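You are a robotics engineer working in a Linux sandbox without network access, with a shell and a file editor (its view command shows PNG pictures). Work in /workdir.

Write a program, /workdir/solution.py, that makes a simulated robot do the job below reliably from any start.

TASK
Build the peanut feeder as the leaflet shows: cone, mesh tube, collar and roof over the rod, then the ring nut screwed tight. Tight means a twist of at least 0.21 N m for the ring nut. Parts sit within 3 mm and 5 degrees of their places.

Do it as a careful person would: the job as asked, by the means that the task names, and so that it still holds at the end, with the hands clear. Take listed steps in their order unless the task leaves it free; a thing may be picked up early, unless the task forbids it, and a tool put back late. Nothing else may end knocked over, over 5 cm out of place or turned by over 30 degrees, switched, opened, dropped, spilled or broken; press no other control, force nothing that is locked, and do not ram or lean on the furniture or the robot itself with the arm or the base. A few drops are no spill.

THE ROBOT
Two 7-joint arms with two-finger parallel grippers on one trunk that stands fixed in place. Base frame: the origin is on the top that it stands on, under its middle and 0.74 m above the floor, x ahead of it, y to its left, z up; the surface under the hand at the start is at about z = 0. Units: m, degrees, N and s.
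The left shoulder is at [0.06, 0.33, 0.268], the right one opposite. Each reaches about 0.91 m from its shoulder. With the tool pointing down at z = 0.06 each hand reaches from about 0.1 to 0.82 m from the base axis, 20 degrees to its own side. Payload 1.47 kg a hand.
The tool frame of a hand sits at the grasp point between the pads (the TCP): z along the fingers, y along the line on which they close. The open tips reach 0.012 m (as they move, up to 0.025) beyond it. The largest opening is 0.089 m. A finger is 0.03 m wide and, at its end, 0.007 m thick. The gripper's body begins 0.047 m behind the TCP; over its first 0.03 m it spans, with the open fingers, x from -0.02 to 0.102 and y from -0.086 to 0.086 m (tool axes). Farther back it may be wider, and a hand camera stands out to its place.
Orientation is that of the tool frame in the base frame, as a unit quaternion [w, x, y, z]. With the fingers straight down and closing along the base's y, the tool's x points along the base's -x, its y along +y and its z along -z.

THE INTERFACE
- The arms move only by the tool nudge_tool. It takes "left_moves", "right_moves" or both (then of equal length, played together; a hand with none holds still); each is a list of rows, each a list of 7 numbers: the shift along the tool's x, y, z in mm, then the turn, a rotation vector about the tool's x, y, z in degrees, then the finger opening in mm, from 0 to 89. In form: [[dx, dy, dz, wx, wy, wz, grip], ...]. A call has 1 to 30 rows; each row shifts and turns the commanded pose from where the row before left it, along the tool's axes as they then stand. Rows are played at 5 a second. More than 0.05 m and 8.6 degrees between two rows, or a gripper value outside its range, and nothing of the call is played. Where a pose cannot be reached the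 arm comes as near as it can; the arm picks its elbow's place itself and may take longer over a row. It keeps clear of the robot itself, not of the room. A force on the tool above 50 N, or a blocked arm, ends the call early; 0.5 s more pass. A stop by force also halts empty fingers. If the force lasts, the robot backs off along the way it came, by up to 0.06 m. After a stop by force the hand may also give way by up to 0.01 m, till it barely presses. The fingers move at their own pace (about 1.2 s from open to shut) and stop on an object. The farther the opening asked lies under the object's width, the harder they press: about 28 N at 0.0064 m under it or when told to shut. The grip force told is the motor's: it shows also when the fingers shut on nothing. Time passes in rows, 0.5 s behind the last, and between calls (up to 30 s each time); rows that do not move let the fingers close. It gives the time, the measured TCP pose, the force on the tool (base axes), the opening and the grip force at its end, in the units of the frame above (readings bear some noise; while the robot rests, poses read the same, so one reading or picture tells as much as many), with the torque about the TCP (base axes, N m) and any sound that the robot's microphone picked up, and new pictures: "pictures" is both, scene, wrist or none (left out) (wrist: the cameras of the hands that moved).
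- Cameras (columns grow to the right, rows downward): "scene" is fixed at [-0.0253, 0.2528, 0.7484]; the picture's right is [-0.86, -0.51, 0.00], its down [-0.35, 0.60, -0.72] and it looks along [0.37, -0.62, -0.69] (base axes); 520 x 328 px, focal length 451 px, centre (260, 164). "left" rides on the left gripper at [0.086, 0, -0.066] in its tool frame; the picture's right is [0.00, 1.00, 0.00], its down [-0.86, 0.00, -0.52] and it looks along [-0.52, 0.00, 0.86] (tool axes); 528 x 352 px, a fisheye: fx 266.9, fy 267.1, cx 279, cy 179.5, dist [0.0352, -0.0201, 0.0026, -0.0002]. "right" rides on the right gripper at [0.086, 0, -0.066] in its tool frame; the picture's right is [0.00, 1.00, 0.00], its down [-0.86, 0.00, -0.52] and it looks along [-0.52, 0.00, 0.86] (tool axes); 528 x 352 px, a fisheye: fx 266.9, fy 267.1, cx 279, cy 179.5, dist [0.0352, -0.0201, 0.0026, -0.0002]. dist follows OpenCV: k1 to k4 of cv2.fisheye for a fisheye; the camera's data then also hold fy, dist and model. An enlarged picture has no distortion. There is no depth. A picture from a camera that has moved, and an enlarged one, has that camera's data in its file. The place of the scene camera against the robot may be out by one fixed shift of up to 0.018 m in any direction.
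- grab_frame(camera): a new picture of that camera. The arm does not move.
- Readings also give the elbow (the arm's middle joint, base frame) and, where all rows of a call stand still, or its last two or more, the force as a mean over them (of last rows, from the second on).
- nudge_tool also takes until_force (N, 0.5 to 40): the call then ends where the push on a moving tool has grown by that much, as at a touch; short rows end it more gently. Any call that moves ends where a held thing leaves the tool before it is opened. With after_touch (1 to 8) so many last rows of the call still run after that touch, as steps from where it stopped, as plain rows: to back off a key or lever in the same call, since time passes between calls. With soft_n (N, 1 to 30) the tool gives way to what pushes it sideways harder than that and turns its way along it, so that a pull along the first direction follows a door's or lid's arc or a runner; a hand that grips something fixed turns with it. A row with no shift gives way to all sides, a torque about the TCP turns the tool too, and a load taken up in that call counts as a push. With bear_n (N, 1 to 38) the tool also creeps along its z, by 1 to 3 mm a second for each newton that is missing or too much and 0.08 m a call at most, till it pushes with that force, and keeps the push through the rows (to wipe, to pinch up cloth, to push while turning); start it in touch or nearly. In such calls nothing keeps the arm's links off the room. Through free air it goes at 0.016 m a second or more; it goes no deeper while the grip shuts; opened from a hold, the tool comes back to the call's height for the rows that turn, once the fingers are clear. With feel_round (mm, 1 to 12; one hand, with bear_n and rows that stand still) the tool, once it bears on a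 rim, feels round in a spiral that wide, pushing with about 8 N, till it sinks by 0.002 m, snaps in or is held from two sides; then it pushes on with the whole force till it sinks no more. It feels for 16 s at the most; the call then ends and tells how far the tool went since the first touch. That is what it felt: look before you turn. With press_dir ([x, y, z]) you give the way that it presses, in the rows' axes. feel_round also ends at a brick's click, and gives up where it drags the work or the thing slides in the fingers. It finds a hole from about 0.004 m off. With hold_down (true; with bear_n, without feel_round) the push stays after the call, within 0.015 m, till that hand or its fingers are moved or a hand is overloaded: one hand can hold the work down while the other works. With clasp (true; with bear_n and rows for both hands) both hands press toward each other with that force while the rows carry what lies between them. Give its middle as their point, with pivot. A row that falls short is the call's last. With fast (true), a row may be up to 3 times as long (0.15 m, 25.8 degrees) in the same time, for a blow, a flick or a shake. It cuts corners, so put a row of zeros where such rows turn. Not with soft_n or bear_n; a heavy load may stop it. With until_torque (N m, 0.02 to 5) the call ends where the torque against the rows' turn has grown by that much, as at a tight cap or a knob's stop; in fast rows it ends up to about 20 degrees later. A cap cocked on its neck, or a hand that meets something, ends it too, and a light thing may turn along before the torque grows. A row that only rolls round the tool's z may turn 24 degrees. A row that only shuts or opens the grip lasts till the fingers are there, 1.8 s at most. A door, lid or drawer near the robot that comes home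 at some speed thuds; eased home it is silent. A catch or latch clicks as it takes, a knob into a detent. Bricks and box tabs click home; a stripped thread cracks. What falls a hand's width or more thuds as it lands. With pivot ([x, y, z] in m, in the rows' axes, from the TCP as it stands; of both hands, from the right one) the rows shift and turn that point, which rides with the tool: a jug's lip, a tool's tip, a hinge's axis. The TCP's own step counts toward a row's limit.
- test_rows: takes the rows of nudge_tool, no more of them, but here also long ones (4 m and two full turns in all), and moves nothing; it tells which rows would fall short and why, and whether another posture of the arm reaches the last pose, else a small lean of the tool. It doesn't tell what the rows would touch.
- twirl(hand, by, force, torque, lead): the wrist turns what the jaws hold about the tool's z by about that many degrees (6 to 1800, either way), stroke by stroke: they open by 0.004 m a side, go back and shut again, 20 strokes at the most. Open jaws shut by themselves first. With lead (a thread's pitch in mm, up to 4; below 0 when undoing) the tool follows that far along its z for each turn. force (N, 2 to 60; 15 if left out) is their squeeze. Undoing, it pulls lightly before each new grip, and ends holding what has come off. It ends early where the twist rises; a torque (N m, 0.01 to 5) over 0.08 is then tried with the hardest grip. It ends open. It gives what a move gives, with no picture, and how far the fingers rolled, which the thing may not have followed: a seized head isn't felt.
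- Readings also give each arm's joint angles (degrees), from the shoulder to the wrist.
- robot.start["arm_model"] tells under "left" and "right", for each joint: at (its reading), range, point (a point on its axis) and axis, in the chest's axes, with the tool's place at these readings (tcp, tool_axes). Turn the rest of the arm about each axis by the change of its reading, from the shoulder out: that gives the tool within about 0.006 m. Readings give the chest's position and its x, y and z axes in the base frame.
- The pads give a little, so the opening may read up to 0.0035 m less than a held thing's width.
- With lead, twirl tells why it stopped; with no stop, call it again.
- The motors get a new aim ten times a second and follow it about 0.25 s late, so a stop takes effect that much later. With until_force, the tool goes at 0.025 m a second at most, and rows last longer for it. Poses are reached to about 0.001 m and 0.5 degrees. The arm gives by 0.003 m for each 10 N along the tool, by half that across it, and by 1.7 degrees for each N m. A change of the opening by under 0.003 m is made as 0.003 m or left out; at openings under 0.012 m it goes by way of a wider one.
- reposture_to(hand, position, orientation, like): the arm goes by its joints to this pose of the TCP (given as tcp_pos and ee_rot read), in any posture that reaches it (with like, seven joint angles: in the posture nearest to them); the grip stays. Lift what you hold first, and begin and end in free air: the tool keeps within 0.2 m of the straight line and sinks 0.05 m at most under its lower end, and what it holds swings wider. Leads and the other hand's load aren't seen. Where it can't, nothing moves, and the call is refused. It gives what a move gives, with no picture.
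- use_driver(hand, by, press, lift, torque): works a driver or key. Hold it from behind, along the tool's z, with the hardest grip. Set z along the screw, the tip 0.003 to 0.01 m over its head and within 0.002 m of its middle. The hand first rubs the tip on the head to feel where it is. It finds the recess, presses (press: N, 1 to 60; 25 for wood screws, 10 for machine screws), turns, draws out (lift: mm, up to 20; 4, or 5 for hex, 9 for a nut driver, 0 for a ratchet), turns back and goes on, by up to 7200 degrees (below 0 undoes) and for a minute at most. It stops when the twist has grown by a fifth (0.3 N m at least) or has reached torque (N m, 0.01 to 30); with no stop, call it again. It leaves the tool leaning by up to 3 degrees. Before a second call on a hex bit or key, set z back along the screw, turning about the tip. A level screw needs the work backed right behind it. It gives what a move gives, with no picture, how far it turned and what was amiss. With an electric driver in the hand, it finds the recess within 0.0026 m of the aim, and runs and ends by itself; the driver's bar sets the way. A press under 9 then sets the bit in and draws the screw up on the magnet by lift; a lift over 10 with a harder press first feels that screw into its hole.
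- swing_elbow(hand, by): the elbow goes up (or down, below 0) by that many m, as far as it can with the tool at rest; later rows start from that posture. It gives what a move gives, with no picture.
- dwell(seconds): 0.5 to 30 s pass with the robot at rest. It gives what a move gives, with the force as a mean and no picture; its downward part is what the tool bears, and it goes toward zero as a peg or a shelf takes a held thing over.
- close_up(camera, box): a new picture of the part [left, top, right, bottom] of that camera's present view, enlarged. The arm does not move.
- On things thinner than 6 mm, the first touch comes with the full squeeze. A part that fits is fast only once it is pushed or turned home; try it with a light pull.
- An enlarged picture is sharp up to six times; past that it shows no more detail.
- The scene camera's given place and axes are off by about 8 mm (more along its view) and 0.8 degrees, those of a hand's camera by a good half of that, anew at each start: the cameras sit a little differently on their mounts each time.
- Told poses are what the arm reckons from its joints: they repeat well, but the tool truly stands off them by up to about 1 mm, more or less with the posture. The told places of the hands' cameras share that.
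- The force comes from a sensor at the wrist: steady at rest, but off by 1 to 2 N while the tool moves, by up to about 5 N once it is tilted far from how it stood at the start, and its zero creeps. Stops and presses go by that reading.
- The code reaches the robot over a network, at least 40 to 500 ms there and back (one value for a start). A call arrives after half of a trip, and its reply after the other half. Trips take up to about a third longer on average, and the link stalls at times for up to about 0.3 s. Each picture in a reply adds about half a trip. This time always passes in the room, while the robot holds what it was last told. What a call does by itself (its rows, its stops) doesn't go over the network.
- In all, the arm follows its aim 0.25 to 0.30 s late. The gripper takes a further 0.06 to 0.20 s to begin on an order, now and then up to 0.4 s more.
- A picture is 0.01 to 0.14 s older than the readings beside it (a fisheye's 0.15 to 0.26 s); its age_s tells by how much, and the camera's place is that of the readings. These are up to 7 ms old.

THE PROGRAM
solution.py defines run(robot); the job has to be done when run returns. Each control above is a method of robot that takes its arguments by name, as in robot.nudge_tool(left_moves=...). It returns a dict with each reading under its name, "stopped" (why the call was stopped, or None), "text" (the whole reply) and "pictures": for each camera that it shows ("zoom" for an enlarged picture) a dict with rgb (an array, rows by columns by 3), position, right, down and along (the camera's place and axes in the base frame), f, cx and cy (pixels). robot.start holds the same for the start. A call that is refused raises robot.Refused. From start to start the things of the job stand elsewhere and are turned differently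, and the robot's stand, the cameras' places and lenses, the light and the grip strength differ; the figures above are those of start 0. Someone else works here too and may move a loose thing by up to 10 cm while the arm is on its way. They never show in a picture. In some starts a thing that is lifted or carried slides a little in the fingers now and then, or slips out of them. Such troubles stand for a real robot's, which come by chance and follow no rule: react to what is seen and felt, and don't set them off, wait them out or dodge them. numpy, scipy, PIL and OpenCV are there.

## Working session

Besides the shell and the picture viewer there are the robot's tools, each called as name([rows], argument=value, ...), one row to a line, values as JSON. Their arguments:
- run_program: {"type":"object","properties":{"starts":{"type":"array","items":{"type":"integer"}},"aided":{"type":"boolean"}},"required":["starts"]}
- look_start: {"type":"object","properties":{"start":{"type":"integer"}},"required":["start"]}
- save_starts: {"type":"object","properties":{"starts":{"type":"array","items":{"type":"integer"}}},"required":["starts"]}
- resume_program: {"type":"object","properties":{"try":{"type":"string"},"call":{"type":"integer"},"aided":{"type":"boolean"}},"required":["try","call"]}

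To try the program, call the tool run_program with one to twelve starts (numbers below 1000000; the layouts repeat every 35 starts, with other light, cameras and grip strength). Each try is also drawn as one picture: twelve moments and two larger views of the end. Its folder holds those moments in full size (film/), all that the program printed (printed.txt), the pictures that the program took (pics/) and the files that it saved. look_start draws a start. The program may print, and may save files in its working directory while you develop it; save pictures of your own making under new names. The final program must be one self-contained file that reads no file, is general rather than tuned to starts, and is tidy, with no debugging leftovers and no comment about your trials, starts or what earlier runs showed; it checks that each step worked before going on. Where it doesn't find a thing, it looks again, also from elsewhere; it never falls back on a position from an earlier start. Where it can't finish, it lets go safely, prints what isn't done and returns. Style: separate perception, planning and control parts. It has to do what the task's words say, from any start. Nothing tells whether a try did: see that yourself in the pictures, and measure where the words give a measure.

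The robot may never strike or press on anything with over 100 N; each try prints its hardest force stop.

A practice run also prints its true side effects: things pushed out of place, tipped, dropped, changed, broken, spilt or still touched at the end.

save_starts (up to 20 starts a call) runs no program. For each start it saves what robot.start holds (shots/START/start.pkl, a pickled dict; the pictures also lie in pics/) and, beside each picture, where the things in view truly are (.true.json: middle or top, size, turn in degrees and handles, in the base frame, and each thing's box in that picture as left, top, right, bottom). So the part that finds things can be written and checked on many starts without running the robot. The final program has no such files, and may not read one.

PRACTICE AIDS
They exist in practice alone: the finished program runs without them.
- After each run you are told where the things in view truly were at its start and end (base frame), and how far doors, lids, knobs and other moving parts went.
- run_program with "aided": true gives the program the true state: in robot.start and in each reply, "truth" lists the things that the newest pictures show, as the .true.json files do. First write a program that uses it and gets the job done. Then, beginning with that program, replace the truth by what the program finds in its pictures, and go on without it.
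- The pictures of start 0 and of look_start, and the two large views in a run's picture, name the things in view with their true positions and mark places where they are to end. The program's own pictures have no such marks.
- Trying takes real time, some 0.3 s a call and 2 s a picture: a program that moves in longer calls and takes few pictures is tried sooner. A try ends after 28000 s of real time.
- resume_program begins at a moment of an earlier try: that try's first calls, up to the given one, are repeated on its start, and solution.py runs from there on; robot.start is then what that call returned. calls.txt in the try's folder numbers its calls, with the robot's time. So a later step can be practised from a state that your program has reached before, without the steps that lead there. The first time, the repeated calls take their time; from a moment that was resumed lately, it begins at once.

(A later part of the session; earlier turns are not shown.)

```bash
cd /workdir && cat src/00_head* src/10_shapes* src/15_parts* src/17_gripper* src/20_camera*
```

```text
"""Build the peanut feeder: cone, mesh tube, collar and roof over the rod, then the ring nut.

The right arm does the work and sees with its own camera; the left arm is parked.
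Lengths are in metres and angles in degrees unless a name says otherwise.
"""
import itertools
from dataclasses import dataclass, field

import cv2
import numpy as np
from scipy.spatial.transform import Rotation

UP = np.array([0.0, 0.0, 1.0])
FISHEYE_FIELD = 1.05


class Trouble(Exception):
    """A step did not work; its caller may look again and retry."""


class NoWay(Trouble):
    """The arm has no safe way to any of the poses asked."""


class Lost(Trouble):
    """A thing is not at the place where it was taken to be."""


class GiveUp(Exception):
    """The job cannot be finished."""


# ----------------------------------------------------------------------------------------------
# Geometry
# ----------------------------------------------------------------------------------------------

def unit(v):
    return v / (np.linalg.norm(v, axis=-1, keepdims=True) + 1e-12)


def wrap(angle, half=180.0):
    return (angle + half) % (2 * half) - half


def heading(angle):
    return np.array([np.cos(np.radians(angle)), np.sin(np.radians(angle)), 0.0])


def bearing(v):
    return np.degrees(np.arctan2(v[..., 1], v[..., 0]))


def turn(vector):
    """Rotation matrix of a rotation vector in degrees."""
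    return Rotation.from_rotvec(vector, degrees=True).as_matrix()


def angle_between(a, b):
    return np.degrees(np.arctan2(np.linalg.norm(np.cross(a, b)), np.dot(a, b)))


def ramp(x, low, high):
    """0 at `low`, 1 at `high`, linear between."""
    return np.clip((x - low) / (high - low), 0.0, 1.0)


def circle(radius, axis, count):
    """Points round the origin, about an axis that is square to x."""
    a = np.linspace(0, 2 * np.pi, count, endpoint=False)
    return radius * (np.outer(np.cos(a), [1, 0, 0]) + np.outer(np.sin(a), np.cross(axis, [1, 0, 0])))


@dataclass
class Frame:
    """A rigid placement: origin and axes."""
    p: np.ndarray
    R: np.ndarray = field(default_factory=lambda: np.eye(3))

    def __matmul__(self, other):
        return Frame(self.outer(other.p), self.R @ other.R)

    def inverse(self):
        return Frame(-self.p @ self.R, self.R.T)

    def outer(self, points):
        return np.asarray(points) @ self.R.T + self.p

    def inner(self, points):
        return (np.asarray(points) - self.p) @ self.R

    def shifted(self, shift):
        return Frame(self.p + shift, self.R)

    @property
    def tilt(self):
        return angle_between(self.R[:, 2], UP)

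    @property
    def on_end(self):
        return abs(self.R[2, 2]) > 0.9


# ----------------------------------------------------------------------------------------------
# The parts' shapes
# ----------------------------------------------------------------------------------------------

class Shape:
    """A body of revolution about z with its foot at z = 0, plus rings of round wire.

    `profile` lists (radius, height) from the foot up; a ring is (middle, axis, radius, wire radius).
    `bore` is the radius of the hole in its top. All these are given in millimetres.
    `rests` lists the tilts at which the body can lie on a table, the usual one first.
    """
    GOOD_MATCH = 0.4

    def __init__(self, name, material, profile, rings=(), bore=0, rests=(0,)):
        self.name, self.material, self.bore, self.rests = name, material, bore / 1000, rests
        self.profile = np.array(profile, float) / 1000
        self.rings = [(np.array(c) / 1000, np.array(a, float), r / 1000, w / 1000) for c, a, r, w in rings]
        self.radius = max([self.profile[:, 0].max()] + [r + w for _, _, r, w in self.rings])
        self.height = max([self.profile[-1, 1]]
                          + [c[2] + w + r * (1 - a[2]) for c, a, r, w in self.rings])
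        self.middle = self.height / 2 * UP
        self.reach = np.hypot(self.radius, self.height / 2)

    def skin(self, margin=0.0, count=24):
        """Points on the body's rims and wires, moved outward by `margin`."""
        points = [circle(r + margin, UP, count) + (z + margin * (2 * z / self.height - 1)) * UP for r, z in self.profile]
        for middle, axis, radius, wire in self.rings:
            thick = max(wire + margin, 0)
            points += [circle(radius + thick * out, axis, count) + middle + thick * along * axis
                       for out, along in ((1, 0), (0, 1), (0, -1))]
        return np.vstack(points)

    def lying(self, tilt, yaw, roll=0):
        """The body's place when it rests on the table with its middle above the origin."""
        R = turn(yaw * UP) @ turn([tilt, 0, 0]) @ turn(roll * UP)
        return Frame(-(R @ self.middle) * [1, 1, 0] - (self.skin() @ R[2]).min() * UP, R)

    def distance(self, points):
        """Distance of points from the body, 0 inside."""
        rz = np.stack([np.hypot(points[..., 0], points[..., 1]), points[..., 2]], axis=-1)
        r, z = self.profile.T
        corners = np.vstack([[0, z[0]], self.profile, [0, z[-1]]])
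        d = np.full(points.shape[:-1], np.inf)
        for a, b in zip(corners, corners[1:]):
            t = np.clip((rz - a) @ (b - a) / ((b - a) @ (b - a)), 0, 1)
            d = np.minimum(d, np.linalg.norm(rz - a - t[..., None] * (b - a), axis=-1))
        d[rz[..., 0] < np.interp(rz[..., 1], z, r, left=0, right=0)] = 0
        for middle, axis, radius, wire in self.rings:
            along = (points - middle) @ axis
            across = np.linalg.norm(points - middle - along[..., None] * axis, axis=-1)
            d = np.minimum(d, np.maximum(np.hypot(across - radius, along) - wire, 0))
        return d

    def hides(self, eye, points, beyond=-0.002):
        """Whether the lines of sight from `eye` to `points`, made longer by `beyond`, meet the body."""
        rays = unit(points - eye)
        t = rays @ (self.middle - eye) - self.reach
        end = np.minimum(t + 2 * self.reach, np.linalg.norm(points - eye, axis=-1) + beyond)
        met = np.zeros(len(points), bool)
        going = (np.linalg.norm(np.cross(rays, self.middle - eye), axis=-1) < self.reach) & (t < end)
        for _ in range(80):
            i = np.flatnonzero(going)
            if not len(i):
                break
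            d = self.distance(eye + rays[i] * t[i, None])
            met[i] = d < 5e-5
            t[i] += np.maximum(d, 2e-4)
            going[i] = ~met[i] & (t[i] < end[i])
        return met

    def rims(self):
        return [*self.profile, (self.bore, self.height)]

    def shows(self, eye, points):
        """Whether points on the body's edges can be seen from `eye`."""
        return ~self.hides(eye, points, beyond=-0.0004)

    def outline(self, eye):
        """Points of the edges seen from `eye`, the outward direction at each, and which are on the silhouette."""
        spacing = max(self.radius / 14, 0.001)
        points, tangents = [], []
        for r, z in self.rims():
            rim = circle(r, UP, int(2 * np.pi * r / spacing))
            points.append(rim + z * UP)
            tangents.append(np.cross(UP, rim))
        for (r0, z0), (r1, z1) in zip(self.profile, self.profile[1:]):
            cosine = (r0 + (r1 - r0) / (z1 - z0 + 1e-9) * (eye[2] - z0)) / (np.hypot(*eye[:2]) + 1e-9)
            if z1 > z0 and abs(cosine) < 1:
                for side in (-1, 1):
                    spoke = heading(bearing(eye) + side * np.degrees(np.arccos(cosine)))
                    a, b = r0 * spoke + z0 * UP, r1 * spoke + z1 * UP
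                    line = np.linspace(a, b, int(np.linalg.norm(b - a) / spacing) + 3)[1:-1]
                    points.append(line)
                    tangents.append(np.tile(b - a, (len(line), 1)))
        for middle, axis, radius, wire in self.rings:
            core = circle(radius, axis, int(2 * np.pi * radius / spacing))
            tangent = np.cross(axis, core)
            across = unit(np.cross(tangent, core + middle - eye))
            points += [core + middle + wire * across, core + middle - wire * across]
            tangents += [tangent, tangent]
        points = np.vstack(points)
        across = unit(np.cross(np.vstack(tangents), points - eye))
        ahead = self.hides(eye, points + 2e-4 * across, beyond=1.0)
        behind = self.hides(eye, points - 2e-4 * across, beyond=1.0)
        outer = ahead != behind
        seen = outer | self.shows(eye, points)
        return points[seen], np.where(ahead[:, None], -across, across)[seen], outer[seen]


class Handle:
    """Where the fingers can take a part: between two heights on its axis, where it is `width` wide (in mm).

    They close on a "round" piece, on a ring's "rim" or "faces", or on both sides of a thin "shell".
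    """

    def __init__(self, low, high, width, kind="round"):
        self.span, self.width, self.kind = np.array([low, high]) / 1000, width / 1000, kind

    def closing(self, place):
        """The line along which the fingers have to close, or None if any level one will do."""
        if self.kind in ("rim", "faces"):
            return place.R[:, int(self.kind == "faces")]
        if place.on_end:
            return None
        across = unit(np.cross(UP, place.R[:, 2]))
        return np.cross(across, UP) if self.kind == "shell" else across


class Part(Shape):
    """A shape that goes over the rod, till its foot is at the height `seat`.

    It goes there held by one of its `handles`, best with the hand leaning by `lean`.
    The `spare` handles serve to move or turn it when it lies badly.
    """

    def __init__(self, *shape, seat, lean, handles, spare=(), **more):
        super().__init__(*shape, **more)
        self.seat, self.lean, self.handles, self.spare = seat / 1000, lean, list(handles), list(spare)
        self.hold = self.handles[0].span.mean()


class Mesh(Part):
    """A tube that can be seen through, but for a solid band at each end."""
    BAND, GOOD_MATCH = 0.007, 0.3

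    def rims(self):
        return itertools.product((self.bore, self.radius), (0, self.BAND, self.height - self.BAND, self.height))

    def shows(self, eye, points):
        spokes, view = points * [1, 1, 0], eye - points
        outside = np.linalg.norm(spokes, axis=1) > (self.bore + self.radius) / 2
        upper = (points[:, 2] + 0.001) % (self.height - self.BAND) > self.BAND / 2
        return (outside == (np.sum(view * spokes, axis=1) > 0)) | (upper == (view[:, 2] > 0))


DISH = Shape("dish", "green", [(46, 0), (54, 14.7)], [((0, 0, 12), (0, 0, 1), 70, 2)])
ROD = Shape("rod", "steel", [(3, 0), (3, 157), (2, 158)])
CONE = Part("cone", "yellow", [(23, 0), (23, 2), (9, 18), (9, 33)], bore=3.5, rests=(0, 113, 180),
            seat=4, lean=35, handles=[Handle(21, 33, 18)], spare=[Handle(0, 2, 46)])
TUBE = Mesh("mesh tube", "steel", [(27.4, 0), (27.4, 55), (27.4, 110)], bore=25.4, rests=(0, 90),
            seat=4, lean=20, handles=[Handle(94, 110, 56)])
COLLAR = Part("collar", "black", [(23, 0), (25, 8), (29, 8), (29, 12), (9, 12), (9, 24)], bore=3.5,
              rests=(0, 90, 147, 180), seat=106, lean=10, handles=[Handle(14, 24, 18)], spare=[Handle(8, 12, 58)])
ROOF = Part("roof", "green", [(56, 0), (56, 1.8), (12, 20), (12, 36)], bore=3.5, rests=(0, 142, 180),
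            seat=114, lean=5, handles=[Handle(22, 36, 24)], spare=[Handle(0, 2, 2.5, "shell")])
NUT = Part("ring nut", "brass", [(9, 0), (9, 12)], [((0, 0, 23.5), (0, 1, 0), 12.25, 2.75)], rests=(104, 0),
           seat=154, lean=15, handles=[Handle(23, 24, 30, "rim"), Handle(22, 36, 5.5, "faces")])
PARTS = (CONE, TUBE, COLLAR, ROOF, NUT)

RING_THICKNESS, RING_WIDTH = 0.0055, 0.03
THREAD_PITCH = 0.001
THREAD_LENGTH = 0.004


# ----------------------------------------------------------------------------------------------
# The gripper's shape, in tool axes
# ----------------------------------------------------------------------------------------------

PAD_HALF_WIDTH = 0.015
PAD_SPHERES = 18


def finger_reach(opening):
    """How far the fingertips stand beyond the grasp point; the fingers swing on an arc."""
    return np.interp(opening, [0.0, 0.018, 0.032, 0.042, 0.056, 0.075, 0.089],
                     [0.0245, 0.025, 0.0246, 0.0237, 0.0214, 0.0168, 0.012])


def fingertips(opening):
    """The corners of the fingers' ends."""
    return np.array(list(itertools.product((-PAD_HALF_WIDTH, PAD_HALF_WIDTH), (-opening / 2, opening / 2), [finger_reach(opening)])))


def hand_spheres(opening):
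    """Spheres (x, y, z, radius) in tool axes that cover the hand; the pads come first."""
    half, tip = opening / 2, finger_reach(opening)
    pads = [(x, side * (half + 0.004), tip - back, 0.004)
            for side in (-1, 1) for x in (-0.011, 0.0, 0.011) for back in (0.004, 0.02, 0.036)]
    links = [(0, side * (half + out), z, r) for side in (-1, 1)
             for out, z, r in ((0.014, tip - 0.042, 0.014), (0.028, -0.05, 0.018))]
    body = [(0, y, -0.068, 0.022) for y in (-0.032, 0, 0.032)]
    body += [(0, -0.018, -0.095, 0.036), (0, 0.018, -0.095, 0.036), (0, 0, -0.13, 0.042),
             (-0.044, 0, -0.095, 0.02), (-0.044, 0, -0.115, 0.02),
             (0.092, 0, -0.087, 0.022), (0.068, 0, -0.112, 0.02)]
    return np.array(pads + links + body)


def finger_boxes(opening, margin):
    """Point clouds of the boxes that cover the fingers."""
    half, tip = opening / 2, finger_reach(opening)
    for side, (wide, thick, back, front) in itertools.product(
            (-1, 1), ((0.015, 0.0075, -0.045, 0.0), (0.015, 0.014, -0.06, -0.015), (0.019, 0.04, -0.075, -0.036))):
        yield np.array(list(itertools.product(
            np.linspace(-wide - margin, wide + margin, 3),
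            side * np.linspace(half - margin, half + thick + margin, 3),
            np.linspace(tip + back, tip + front + margin, 4))))


# ----------------------------------------------------------------------------------------------
# Perception: pictures and colours
# ----------------------------------------------------------------------------------------------

class Lens:
    """Pinhole or fisheye projection between camera axes and pixels."""

    def __init__(self, data):
        self.f = np.array([data["f"], data.get("fy", data["f"])])
        self.c = np.array([data["cx"], data["cy"]])
        self.k = np.array(data["dist"]) if data.get("model") == "fisheye" else None
        self.size = np.array(data["rgb"].shape[1::-1])

    def project(self, q):
        if self.k is None:
            return q[..., :2] / np.maximum(q[..., 2:], 1e-4) * self.f + self.c
        r = np.hypot(q[..., 0], q[..., 1]) + 1e-12
        t = np.arctan2(r, q[..., 2])
        d = t * np.polyval([*self.k[::-1], 1.0], np.minimum(t, 1.5) ** 2)
        return q[..., :2] * (d / r)[..., None] * self.f + self.c

    def shows(self, uv, border=2):
        inside = np.all((uv > border) & (uv < self.size - 1 - border), axis=-1)
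        if self.k is None:
            return inside
        return inside & (np.linalg.norm((uv - self.c) / self.f, axis=-1) < FISHEYE_FIELD)


def log_colours(rgb, blur):
    """Per pixel: red against green, blue against yellow, and brightness, all as logarithms."""
    r, g, b = cv2.split(np.log(cv2.GaussianBlur(rgb.astype(np.float32), (0, 0), blur) + 6))
    return np.dstack([r - g, b - (r + g) / 2, (r + g + b) / 3])


def wood_colour(rgb):
    """The table's colour in a picture that shows a good deal of it."""
    c = log_colours(rgb, 1.0)
    return np.median(c[(c[..., 0] > 0.05) & (c[..., 1] < -0.25) & (c[..., 2] > 3.6)], axis=0)


def likeness(c, material):
    """How much (0 to 1) log colours, taken relative to the table's, look like a material."""
    red, blue, bright = c[..., 0], c[..., 1], c[..., 2]
    if material == "wood":
        return ramp(np.hypot(1.4 * red, blue), 0.2, 0.1) * ramp(bright, -2.0, -1.6)
    if material == "green":
        return ramp(red + 0.3 * blue, -0.1, -0.22) * ramp(blue, 0.1, 0.25)
    if material == "yellow":
        return ramp(blue, -0.3, -0.8)
    if material == "brass":
        return ramp(blue, -0.1, -0.3) * ramp(red, -0.2, -0.1)
    grey = ramp(blue, 0.05, 0.2) * ramp(red + 0.3 * blue, -0.2, -0.12)
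    if material == "steel":
        return grey * ramp(bright, -1.2, -0.8)
    if material == "paper":
        return grey * ramp(bright, -0.9, -0.5)
    return np.maximum(grey * ramp(bright, 0.0, -0.4), ramp(bright, -1.4, -1.9) * ramp(red, -0.45, -0.3))


class Picture:
    """A picture with the camera's told place and the corrected one."""

    def __init__(self, data, mount, wood):
        self.lens = Lens(data)
        axes = np.array([data["right"], data["down"], data["along"]], float).T
        self.told = Frame(np.array(data["position"], float), Rotation.from_matrix(axes).as_matrix())
        self.camera = self.told @ mount
        self.rgb = data["rgb"]
        self.smooth = cv2.GaussianBlur(self.rgb.astype(np.float32), (0, 0), 0.8)
        self.colours = log_colours(self.rgb, 0.8) - wood.astype(np.float32)
        self.free = self.lens.shows(np.moveaxis(np.indices(self.lens.size), 0, -1)).T.astype(np.float32, order="C")
        self.maps = {}

    def project(self, points):
        return self.lens.project(self.camera.inner(points))

    def pixel_size(self, point):
        return max(np.linalg.norm(self.camera.inner(point)), 0.03) / self.lens.f[0]

    def cover(self, points):
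        """Leave out the pixels behind the hull of these points."""
        uv = np.clip(self.project(points), -1e4, 1e4)
        cv2.fillConvexPoly(self.free, cv2.convexHull(np.round(uv).astype(np.int32)), 0.0)

    def material(self, name):
        if name not in self.maps:
            self.maps[name] = likeness(self.colours, name).astype(np.float32)
        return self.maps[name]

    def busy(self, radius):
        """The strength of the edges round each pixel, 0 in plain patches wider than twice the radius."""
        if radius not in self.maps:
            edges = 2 * np.linalg.norm(np.dstack(np.gradient(self.smooth, axis=(0, 1))), axis=-1)
            self.maps[radius] = cv2.morphologyEx(edges, cv2.MORPH_CLOSE, np.ones((2 * radius + 1,) * 2))
        return self.maps[radius]

    def mesh(self, point):
        """How much (0 to 1) each pixel looks like wire mesh that is as far away as the point."""
        return ramp(self.busy(int(0.003 / self.pixel_size(point))) / (np.linalg.norm(self.smooth, axis=-1) + 40), 0.06, 0.11)

    @staticmethod
    def sample(image, uv):
        count = uv.size // 2
        block = np.resize(np.clip(uv, -1e4, 1e4).astype(np.float32), (count // 256 + 1, 256, 2))
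        values = cv2.remap(image, block, None, cv2.INTER_LINEAR)
        return values.reshape(-1, *image.shape[2:])[:count].reshape(uv.shape[:-1] + image.shape[2:])
```

```bash
cd /workdir && cat src/30_fit* src/35_table* src/40_search*
```

```text
# ----------------------------------------------------------------------------------------------
# Perception: fitting outlines to pictures
# ----------------------------------------------------------------------------------------------

@dataclass
class Thing:
    """Shapes, each at a height above a common place, whose place a fit may change.

    `doubt` says by how much: three shifts and three turns, about the axes `axes`. After a fit,
    `match` (0 to 1) tells how well every picture bears out the silhouette that it shows best.
    """
    layers: list
    place: Frame
    doubt: tuple
    axes: np.ndarray = field(default_factory=lambda: np.eye(3))
    measured: tuple = None
    match: float = 0.0

    @property
    def matches(self):
        return self.match > self.layers[0][0].GOOD_MATCH

    def bodies(self):
        return [(shape, self.place @ Frame(height * UP)) for shape, height in self.layers]


def visible_outline(picture, shape, place, fellows, others):
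    """The outline without its hidden points, and how much of the silhouette that the `fellows` leave is in view."""
    points, outward, outer = shape.outline(place.inner(picture.camera.p))
    points, outward = place.outer(points), outward @ place.R.T

    def uncovered(bodies):
        hidden = [body.hides(frame.inner(picture.camera.p), frame.inner(points)) for body, frame in bodies]
        return ~np.any(hidden + [np.zeros(len(points), bool)], axis=0)

    bare = uncovered(fellows)
    seen = bare & uncovered(others) & (picture.sample(picture.free, picture.project(points)) > 0.99)
    return points[seen], outward[seen], outer[seen], np.sum(seen & outer) / max(np.sum(bare & outer), 1)


def find_edges(picture, material, uv, normals, outer, reach, pixel):
    """The likeliest edges along each normal: their offsets in pixels, and how clear they are (0 to 1).

    An edge is clear if it runs along the outline and has a calm side, unlike a wire of the mesh;
    on the silhouette, the material should also end there.
    """
    span = max(np.ceil(reach / pixel), 3)
    offsets = np.arange(-span, span + 0.1, 0.5)

    def sample(image, across, along=0):
        line = uv[:, None] + (offsets + across)[:, None] * normals[:, None]
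        return picture.sample(image, line + along * normals[:, None, ::-1] * [1, -1])

    step = np.linalg.norm(sample(picture.smooth, 1) - sample(picture.smooth, -1), axis=-1)
    crossing = np.linalg.norm(sample(picture.smooth, 0, 1) - sample(picture.smooth, 0, -1), axis=-1)
    busy, like = picture.busy(int(0.002 / pixel)), picture.material(material)
    noise = np.hypot(1.4 * crossing, 1.2 * np.minimum(sample(busy, -5), sample(busy, 5)))
    contrast = np.sqrt(np.maximum(step ** 2 - noise ** 2, 0)) / (np.linalg.norm(sample(picture.smooth, 0), axis=-1) + 40)
    ends = np.clip(np.maximum(sample(like, -3), sample(like, -1.5)) - 0.8 * sample(like, 3), 0, 1)
    clear = ramp(np.sqrt(contrast), 0.12, 0.36) * np.where(outer[:, None], 0.5 + 0.5 * ends, 0.6)
    clear *= sample(picture.free, -3) * sample(picture.free, 3)
    before, peak, after = step[:, :-2], step[:, 1:-1], step[:, 2:]
    clear = clear[:, 1:-1] * (peak >= before) * (peak > after)
    exact = offsets[1:-1] + 0.25 * (before - after) / np.minimum(before - 2 * peak + after, -1e-9)
    best = np.argsort(-clear, axis=1)[:, :5]
    return np.take_along_axis(exact, best, 1), np.take_along_axis(clear, best, 1)


@dataclass
class Edges:
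    """Outline points that move by `slopes @ x` pixels, and the edges that each of them may belong to."""
    slopes: np.ndarray
    offsets: np.ndarray
    clear: np.ndarray
    pixel_sizes: np.ndarray
    prior: np.ndarray

    def pixels(self, tolerance):
        return np.maximum(max(tolerance, 2.5e-4) / self.pixel_sizes, 0.6)

    def support(self, guesses, tolerance):
        misses = ((guesses @ self.slopes.T)[..., None] - self.offsets) / self.pixels(tolerance)[:, None]
        return self.clear / (1 + misses ** 2 / 2) ** 2

    def worth(self, guesses, tolerance):
        return self.support(guesses, tolerance).max(axis=2).sum(axis=1) - np.sum(guesses @ self.prior * guesses, axis=1)

    def equations(self, guesses, tolerance):
        """Normal equations that draw each point to its best edge."""
        support = self.support(guesses, tolerance)
        weights = 0.2 * support.max(axis=2) / self.pixels(tolerance) ** 2
        aims = self.offsets[np.arange(len(self.offsets)), support.argmax(axis=2)]
        return self.prior + (self.slopes.T * weights[:, None]) @ self.slopes, ((weights * aims) @ self.slopes)[..., None]

    def settle(self, guesses, tolerance):
        """Improve the guesses with a shrinking tolerance, dropping the worse ones on the way."""
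        for step, tolerance in enumerate(np.geomspace(tolerance, 2.5e-4, 9)):
            guesses = guesses[np.argsort(-self.support(guesses, tolerance).max(axis=2).sum(axis=1))[:max(120 >> step, 6)]]
            guesses = np.linalg.solve(*self.equations(guesses, tolerance))[..., 0]
        return guesses


class Fit:
    """Moves things and the camera's mount till their outlines lie on the pictures' edges.

    Unknowns: the mount (6); for each picture the arm's error (3) and a bias of its edges (1);
    for each thing its place (6). Turns are in radians here.
    """

    def __init__(self, things, pictures, mount, certainty, obstacles=()):
        self.things, self.pictures, self.mount, self.obstacles = things, pictures, mount, list(obstacles)
        self.first_places = [thing.place for thing in things]
        doubts = np.concatenate([np.ones(6)] + [[4e-4] * 3 + [0.25]] * len(pictures)
                                + [np.array(thing.doubt) * np.repeat([1, np.pi / 180], 3) + 1e-6 for thing in things])
        self.prior = np.diag(doubts ** -2.0)
        self.prior[:6, :6] = certainty
        self.x = np.zeros(len(doubts))
        self.information, self.score = self.prior, 0.0

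    def picture_columns(self, k):
        return slice(6 + 4 * k, 10 + 4 * k)

    def thing_columns(self, k):
        first = 6 + 4 * len(self.pictures) + 6 * k
        return slice(first, first + 6)

    @property
    def new_mount(self):
        return self.mount @ Frame(self.x[:3], turn(np.degrees(self.x[3:6])))

    @property
    def new_certainty(self):
        return np.linalg.inv(np.linalg.inv(self.information)[:6, :6])

    def apply(self):
        for k, picture in enumerate(self.pictures):
            picture.camera = (picture.told @ self.new_mount).shifted(self.x[self.picture_columns(k)][:3])
        for k, (thing, first) in enumerate(zip(self.things, self.first_places)):
            shift, spin = self.x[self.thing_columns(k)].reshape(2, 3) @ thing.axes.T
            thing.place = Frame(first.p + shift, turn(np.degrees(spin)) @ first.R)

    def sightings(self, reach):
        """For each outline in each picture: linear equations for its points, and the edges near them."""
        bodies = [(k, shape, frame) for k, thing in enumerate(self.things) for shape, frame in thing.bodies()]
        for (j, picture), (k, shape, frame) in itertools.product(enumerate(self.pictures), bodies):
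            thing, camera = self.things[k], picture.camera
            if thing.measured and shape not in thing.measured:
                continue
            fellows = [(s, f) for i, s, f in bodies if i == k and f is not frame]
            others = [(s, f) for i, s, f in bodies if i != k] + self.obstacles
            points, outward, outer, share = visible_outline(picture, shape, frame, fellows, others)
            if len(points) < 10:
                continue
            uv = picture.project(points)
            normals = unit(picture.project(points + 1e-4 * outward) - uv)
            pixel = picture.pixel_size(frame.p)
            offsets, clear = find_edges(picture, shape.material, uv, normals, outer, reach, pixel)
            slope = np.stack([np.sum((picture.project(points + 1e-5 * e) - uv) * normals, axis=1) / 1e-5
                              for e in np.eye(3)], axis=1)
            A = np.zeros((len(points), len(self.x)))
            A[:, :6] = -np.hstack([slope @ camera.R, np.cross(points - camera.p, slope) @ camera.R])
            A[:, self.thing_columns(k)] = np.hstack([slope @ thing.axes, np.cross(points - thing.place.p, slope) @ thing.axes])
            A[:, self.picture_columns(j)][:, :3] = -slope
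            offsets = offsets + (A @ self.x)[:, None]
            A[:, self.picture_columns(j)][:, 3] = outer
            yield (A, offsets, clear, np.full(len(points), pixel)), (j, k, share, outer)

    def run(self, reach, shifts=()):
        """Search widely, from many first guesses, and then twice more close to the best.

        `shifts` tells, where that is known, how to move each picture's camera so that the outlines fit.
        """
        for k, shift in enumerate(shifts):
            self.x[self.picture_columns(k)][:3] = shift
        matches = np.zeros((len(self.pictures), len(self.things)))
        drawn = np.random.default_rng(0).multivariate_normal(self.x, np.linalg.inv(self.prior), 800, method="cholesky")
        for guesses in (drawn, drawn[:0], drawn[:0]):
            self.apply()
            found = list(self.sightings(reach))
            if not found:
                break
            edges = Edges(*map(np.concatenate, zip(*(rows for rows, _ in found))), self.prior)
            guesses = np.vstack([edges.settle(guesses, 0.08 * reach), edges.settle(self.x[None], 0.25 * reach)])
            worth = edges.worth(guesses, 0)
            self.x, self.score = guesses[np.argmax(worth)], worth.max() / len(edges.offsets)
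            self.information = edges.equations(self.x[None], 0)[0][0]
            reach = max(reach / 4, 0.0015)
        for rows, (j, k, share, outer) in found:
            A, offsets, clear, pixel_sizes = rows
            support = Edges(A, offsets, ramp(clear, 0, 0.5), pixel_sizes, self.prior).support(self.x, 5e-4).max(axis=1)[outer]
            matches[j, k] = max(matches[j, k], support.sum() / max(len(support), 20) * ramp(share, 0.1, 0.25))
        for thing, match in zip(self.things, matches.min(axis=0)):
            thing.match = match
        self.apply()
        return self


# ----------------------------------------------------------------------------------------------
# Perception: the table and what stands round it
# ----------------------------------------------------------------------------------------------

CELL = 0.005
GRID_X, GRID_Y = np.arange(-0.1, 0.9, CELL), np.arange(-1.1, 0.5, CELL)
GRID = np.stack(np.broadcast_arrays(GRID_X[:, None], GRID_Y[None], 0.0), axis=-1)


def from_above(pictures, material):
    """Per picture, maps of the table's plane: where it shows the material, and where it shows at all."""
    uvs = [picture.project(GRID) for picture in pictures]
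    seen = np.array([picture.sample(picture.free, uv) for picture, uv in zip(pictures, uvs)])
    return seen * np.array([p.sample(p.material(material), uv) for p, uv in zip(pictures, uvs)]), seen


def table_edge(wood, seen, positions, plausible):
    """Where the wood begins along the maps' second axis, or None."""
    amount, share = wood.sum(axis=0) * CELL, wood.sum(axis=0) / (seen.sum(axis=0) + 0.2)
    before = np.repeat([1 / 6, 0], 6)
    rise = np.correlate(amount, before[::-1] - before, "same") * (1 - np.correlate(share, before, "same")) ** 2
    best = np.argmax(rise * plausible)
    return positions[best - 1:best + 1].mean() if rise[best] > 0.04 else None


def right_edge(pictures):
    wood, seen = (m.max(axis=0)[(GRID_X > 0) & (GRID_X < 0.55)] for m in from_above(pictures, "wood"))
    return table_edge(wood, seen, GRID_Y, (GRID_Y < -0.4) & (GRID_Y > -1.05))


def bare_table(pictures):
    """The map of the largest patch of wood."""
    wood = (from_above(pictures, "wood")[0].max(axis=0) > 0.6).astype(np.uint8)
    _, patches, sizes, _ = cv2.connectedComponentsWithStats(cv2.morphologyEx(wood, cv2.MORPH_OPEN, np.ones((3, 3))))
    return patches == 1 + np.argmax(sizes[1:, cv2.CC_STAT_AREA])


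def front_edge(bare):
    return GRID_X[np.flatnonzero(bare.sum(axis=1) * CELL > 0.04)[-1]]


@dataclass
class Leaflet:
    """A standing leaflet: `foot` is the middle of its lower edge, with x pointing into it."""
    foot: Frame
    half_width: float = 0.215
    HEIGHT, SLOPE = 0.27, np.radians(25)

    def distance(self, points):
        x, y, z = np.moveaxis(self.foot.inner(points), -1, 0)
        gaps = np.stack([z * np.sin(self.SLOPE) - x * np.cos(self.SLOPE), np.abs(y) - self.half_width, z - self.HEIGHT])
        return np.linalg.norm(np.maximum(gaps, 0), axis=0) + np.minimum(gaps.max(axis=0), 0)


def find_leaflets(pictures, front):
    """Leaflets show as a straight edge with wood before it and paper behind it."""
    wood = from_above(pictures, "wood")[0].max(axis=0)
    paper = from_above(pictures, "paper")[0].max(axis=0) * (1 - wood)
    edge = np.roll(wood, 2, axis=0) * np.roll(cv2.dilate(paper, np.ones((3, 1))), -2, axis=0)
    edge *= ramp(np.roll(cv2.blur(wood, (1, 16)), -9, axis=0), 0.5, 0.2)
    edge *= ((GRID_X > 0.3) & (GRID_X < front - 0.04))[:, None]
    turns, reach = np.arange(-16, 17), int(Leaflet.half_width / CELL)
    line = np.zeros((2 * reach + 1, 2 * reach + 1), np.float32)
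    line[reach] = 1 / len(line)
    scores, leaflets = [], []
    for angle in turns:
        turned = cv2.warpAffine(line, cv2.getRotationMatrix2D((reach, reach), float(angle), 1), line.shape)
        shown, crossed = (cv2.filter2D(m, -1, turned, borderType=cv2.BORDER_CONSTANT)
                          for m in (edge, np.roll(wood, -4, axis=0)))
        scores.append((shown > 0.2) * (shown - crossed))
    scores = np.array(scores)
    while scores.max() > 0.15:
        k, i, j = np.unravel_index(scores.argmax(), scores.shape)
        leaflets.append(Leaflet(Frame(GRID[i, j] - [CELL, 0, 0], turn(turns[k] * UP))))
        scores[:, :, np.abs(GRID_Y - GRID_Y[j]) < 1.8 * Leaflet.half_width] = 0
    return leaflets


# ----------------------------------------------------------------------------------------------
# Perception: spotting parts on the table
# ----------------------------------------------------------------------------------------------

def shares(picture, points, materials):
    """For each row of points: the share that is in view, and the shares of those that show each material."""
    uv = picture.project(points)
    seen = picture.sample(picture.free, uv)
    return [seen.mean(axis=1)] + [(seen * picture.sample(picture.material(name), uv)).sum(axis=1) / (seen.sum(axis=1) + 1e-6)
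                                  for name in materials]


def spot(picture, layers, spots, tilts, crowded):
    """Scored places for a thing above the `spots`, best first.

    It has its colour, and wood round it; where it may be `crowded`, other colours round it count too.
    """
    shape = layers[0][0]
    inside = np.vstack([layer.skin(-0.003, 12) + height * UP for layer, height in layers if layer is not ROD])
    directions = circle(1.0, UP, 24) + np.resize([0.02, -0.02], 24)[:, None] * UP
    found = []
    for tilt in tilts:
        core = shape.lying(tilt, 0).outer(inside)
        skin = shape.lying(tilt, 0).outer(shape.skin())
        halo = skin[np.argmax(directions @ skin.T, axis=1)] + 0.007 * directions
        likely = spots[shares(picture, spots[:, None] + core[::5], [shape.material])[1] > 0.1]
        for yaw in range(0, 360, 15) if tilt % 180 or shape is NUT else [0]:
            R = turn(yaw * UP)
            seen, wood, own = shares(picture, likely[:, None] + core @ R.T, ["wood", shape.material])
            seen_round, wood_round, own_round = shares(picture, likely[:, None] + halo @ R.T, ["wood", shape.material])
            apart = np.maximum(wood_round, crowded * (0.7 - own_round))
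            score = (1 - wood) * ramp(own, 0.05, 0.25 if shape is DISH else 0.7) * apart
            score *= ramp(np.minimum(seen, seen_round), 0.2, 0.75)
            found.append(np.column_stack([score, likely, np.tile([tilt, yaw], (len(likely), 1))]))
    found = np.vstack(found)
    while len(found):
        score, *middle, tilt, yaw = found[np.argmax(found[:, 0])]
        yield score, shape.lying(tilt, yaw).shifted(middle)
        found = found[np.linalg.norm(found[:, 1:4] - middle, axis=1) > shape.reach]


def shows_mesh(picture, place):
    """Whether most of the tube's wall, at this place, looks like mesh."""
    uv = picture.project(place.outer(circle(TUBE.radius, UP, 24)[:, None] + np.outer(np.linspace(0.015, 0.095, 9), UP)))
    seen = picture.sample(picture.free, uv)
    return np.sum(seen * picture.sample(picture.mesh(place.p), uv)) > 0.65 * seen.sum()


def silhouette(picture, shape, place, scale):
    """A mask of the body in the picture, shrunk by `scale`."""
    mask = np.zeros(np.round(scale * picture.lens.size[::-1]).astype(int), np.float32)

    def pixels(points):
        return np.round(8 * scale * np.clip(picture.project(place.outer(points)), -1e4, 1e4)).astype(np.int32)

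    rims = [pixels(circle(r, UP, 24) + z * UP) for r, z in shape.profile]
    for a, b in zip(rims, rims[1:]):
        cv2.fillConvexPoly(mask, cv2.convexHull(np.vstack([a, b])), 1.0, shift=3)
    for middle, axis, radius, wire in shape.rings:
        thickness = max(round(2 * wire * scale / picture.pixel_size(place.p)), 1)
        cv2.polylines(mask, [pixels(circle(radius, axis, 24) + middle)], True, 1.0, thickness, shift=3)
    return mask


def tumbled(picture, shape, middle):
    """Some places, unlike each other, in which a part lying near `middle` would cover most of its colour."""
    eye, scale, reach = picture.camera.p, min(picture.pixel_size(middle) / 0.0007, 1.0), 30
    own = picture.mesh(middle) if shape is TUBE else picture.material(shape.material)
    own = cv2.morphologyEx(own, cv2.MORPH_CLOSE, np.ones((int(3 / scale),) * 2))
    evidence = cv2.resize((own - 0.4) * picture.free, np.round(scale * picture.lens.size).astype(int), interpolation=cv2.INTER_AREA)
    evidence, found = np.pad(evidence, reach), []
    tilts = {*shape.rests, *range(0, 91 if shape is TUBE else 181, 15)}
    for tilt, roll in itertools.product(tilts, range(0, 180, 30) if shape is NUT else [0]):
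        for yaw in range(0, 360, 15) if tilt % 180 else [0]:
            place = shape.lying(tilt, yaw, roll)
            seen_at = eye + (middle - eye) * (place.outer(shape.middle)[2] - eye[2]) / (middle - eye)[2]
            place = place.shifted(seen_at * [1, 1, 0])
            _, cover, _, best = cv2.minMaxLoc(cv2.matchTemplate(evidence, silhouette(picture, shape, place, scale), cv2.TM_CCORR))
            slopes = scale * (picture.project(seen_at + 0.001 * np.eye(3)[:2]) - picture.project(seen_at)) / 0.001
            shift = np.linalg.solve(slopes.T, np.subtract(best, reach))
            found.append((cover * (1.05 if tilt in shape.rests and tilt * roll == 0 else 1), place.shifted([*shift, 0])))
    places = []
    for _, place in sorted(found, key=lambda entry: -entry[0]):
        if all(angle_between(place.R[:, 2], other.R[:, 2]) > 20 or shape is NUT and abs(place.R[:, 0] @ other.R[:, 0]) < 0.9
               for other in places):
            places.append(place)
            if len(places) == 10:
                break
    return places


def best_turned(picture, shape, place):
    """The place turned about its axis, and shifted a little, so that the shape covers most of its colour."""
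    places = [place @ Frame(np.array([x, y, 0]), turn(yaw * UP))
              for yaw in range(0, 180, 10) for x, y in itertools.product((-0.002, 0, 0.002), repeat=2)]
    points = np.array([p.outer(shape.skin(-0.0015)) for p in places])
    return places[np.argmax(shares(picture, points, [shape.material])[1])]
```

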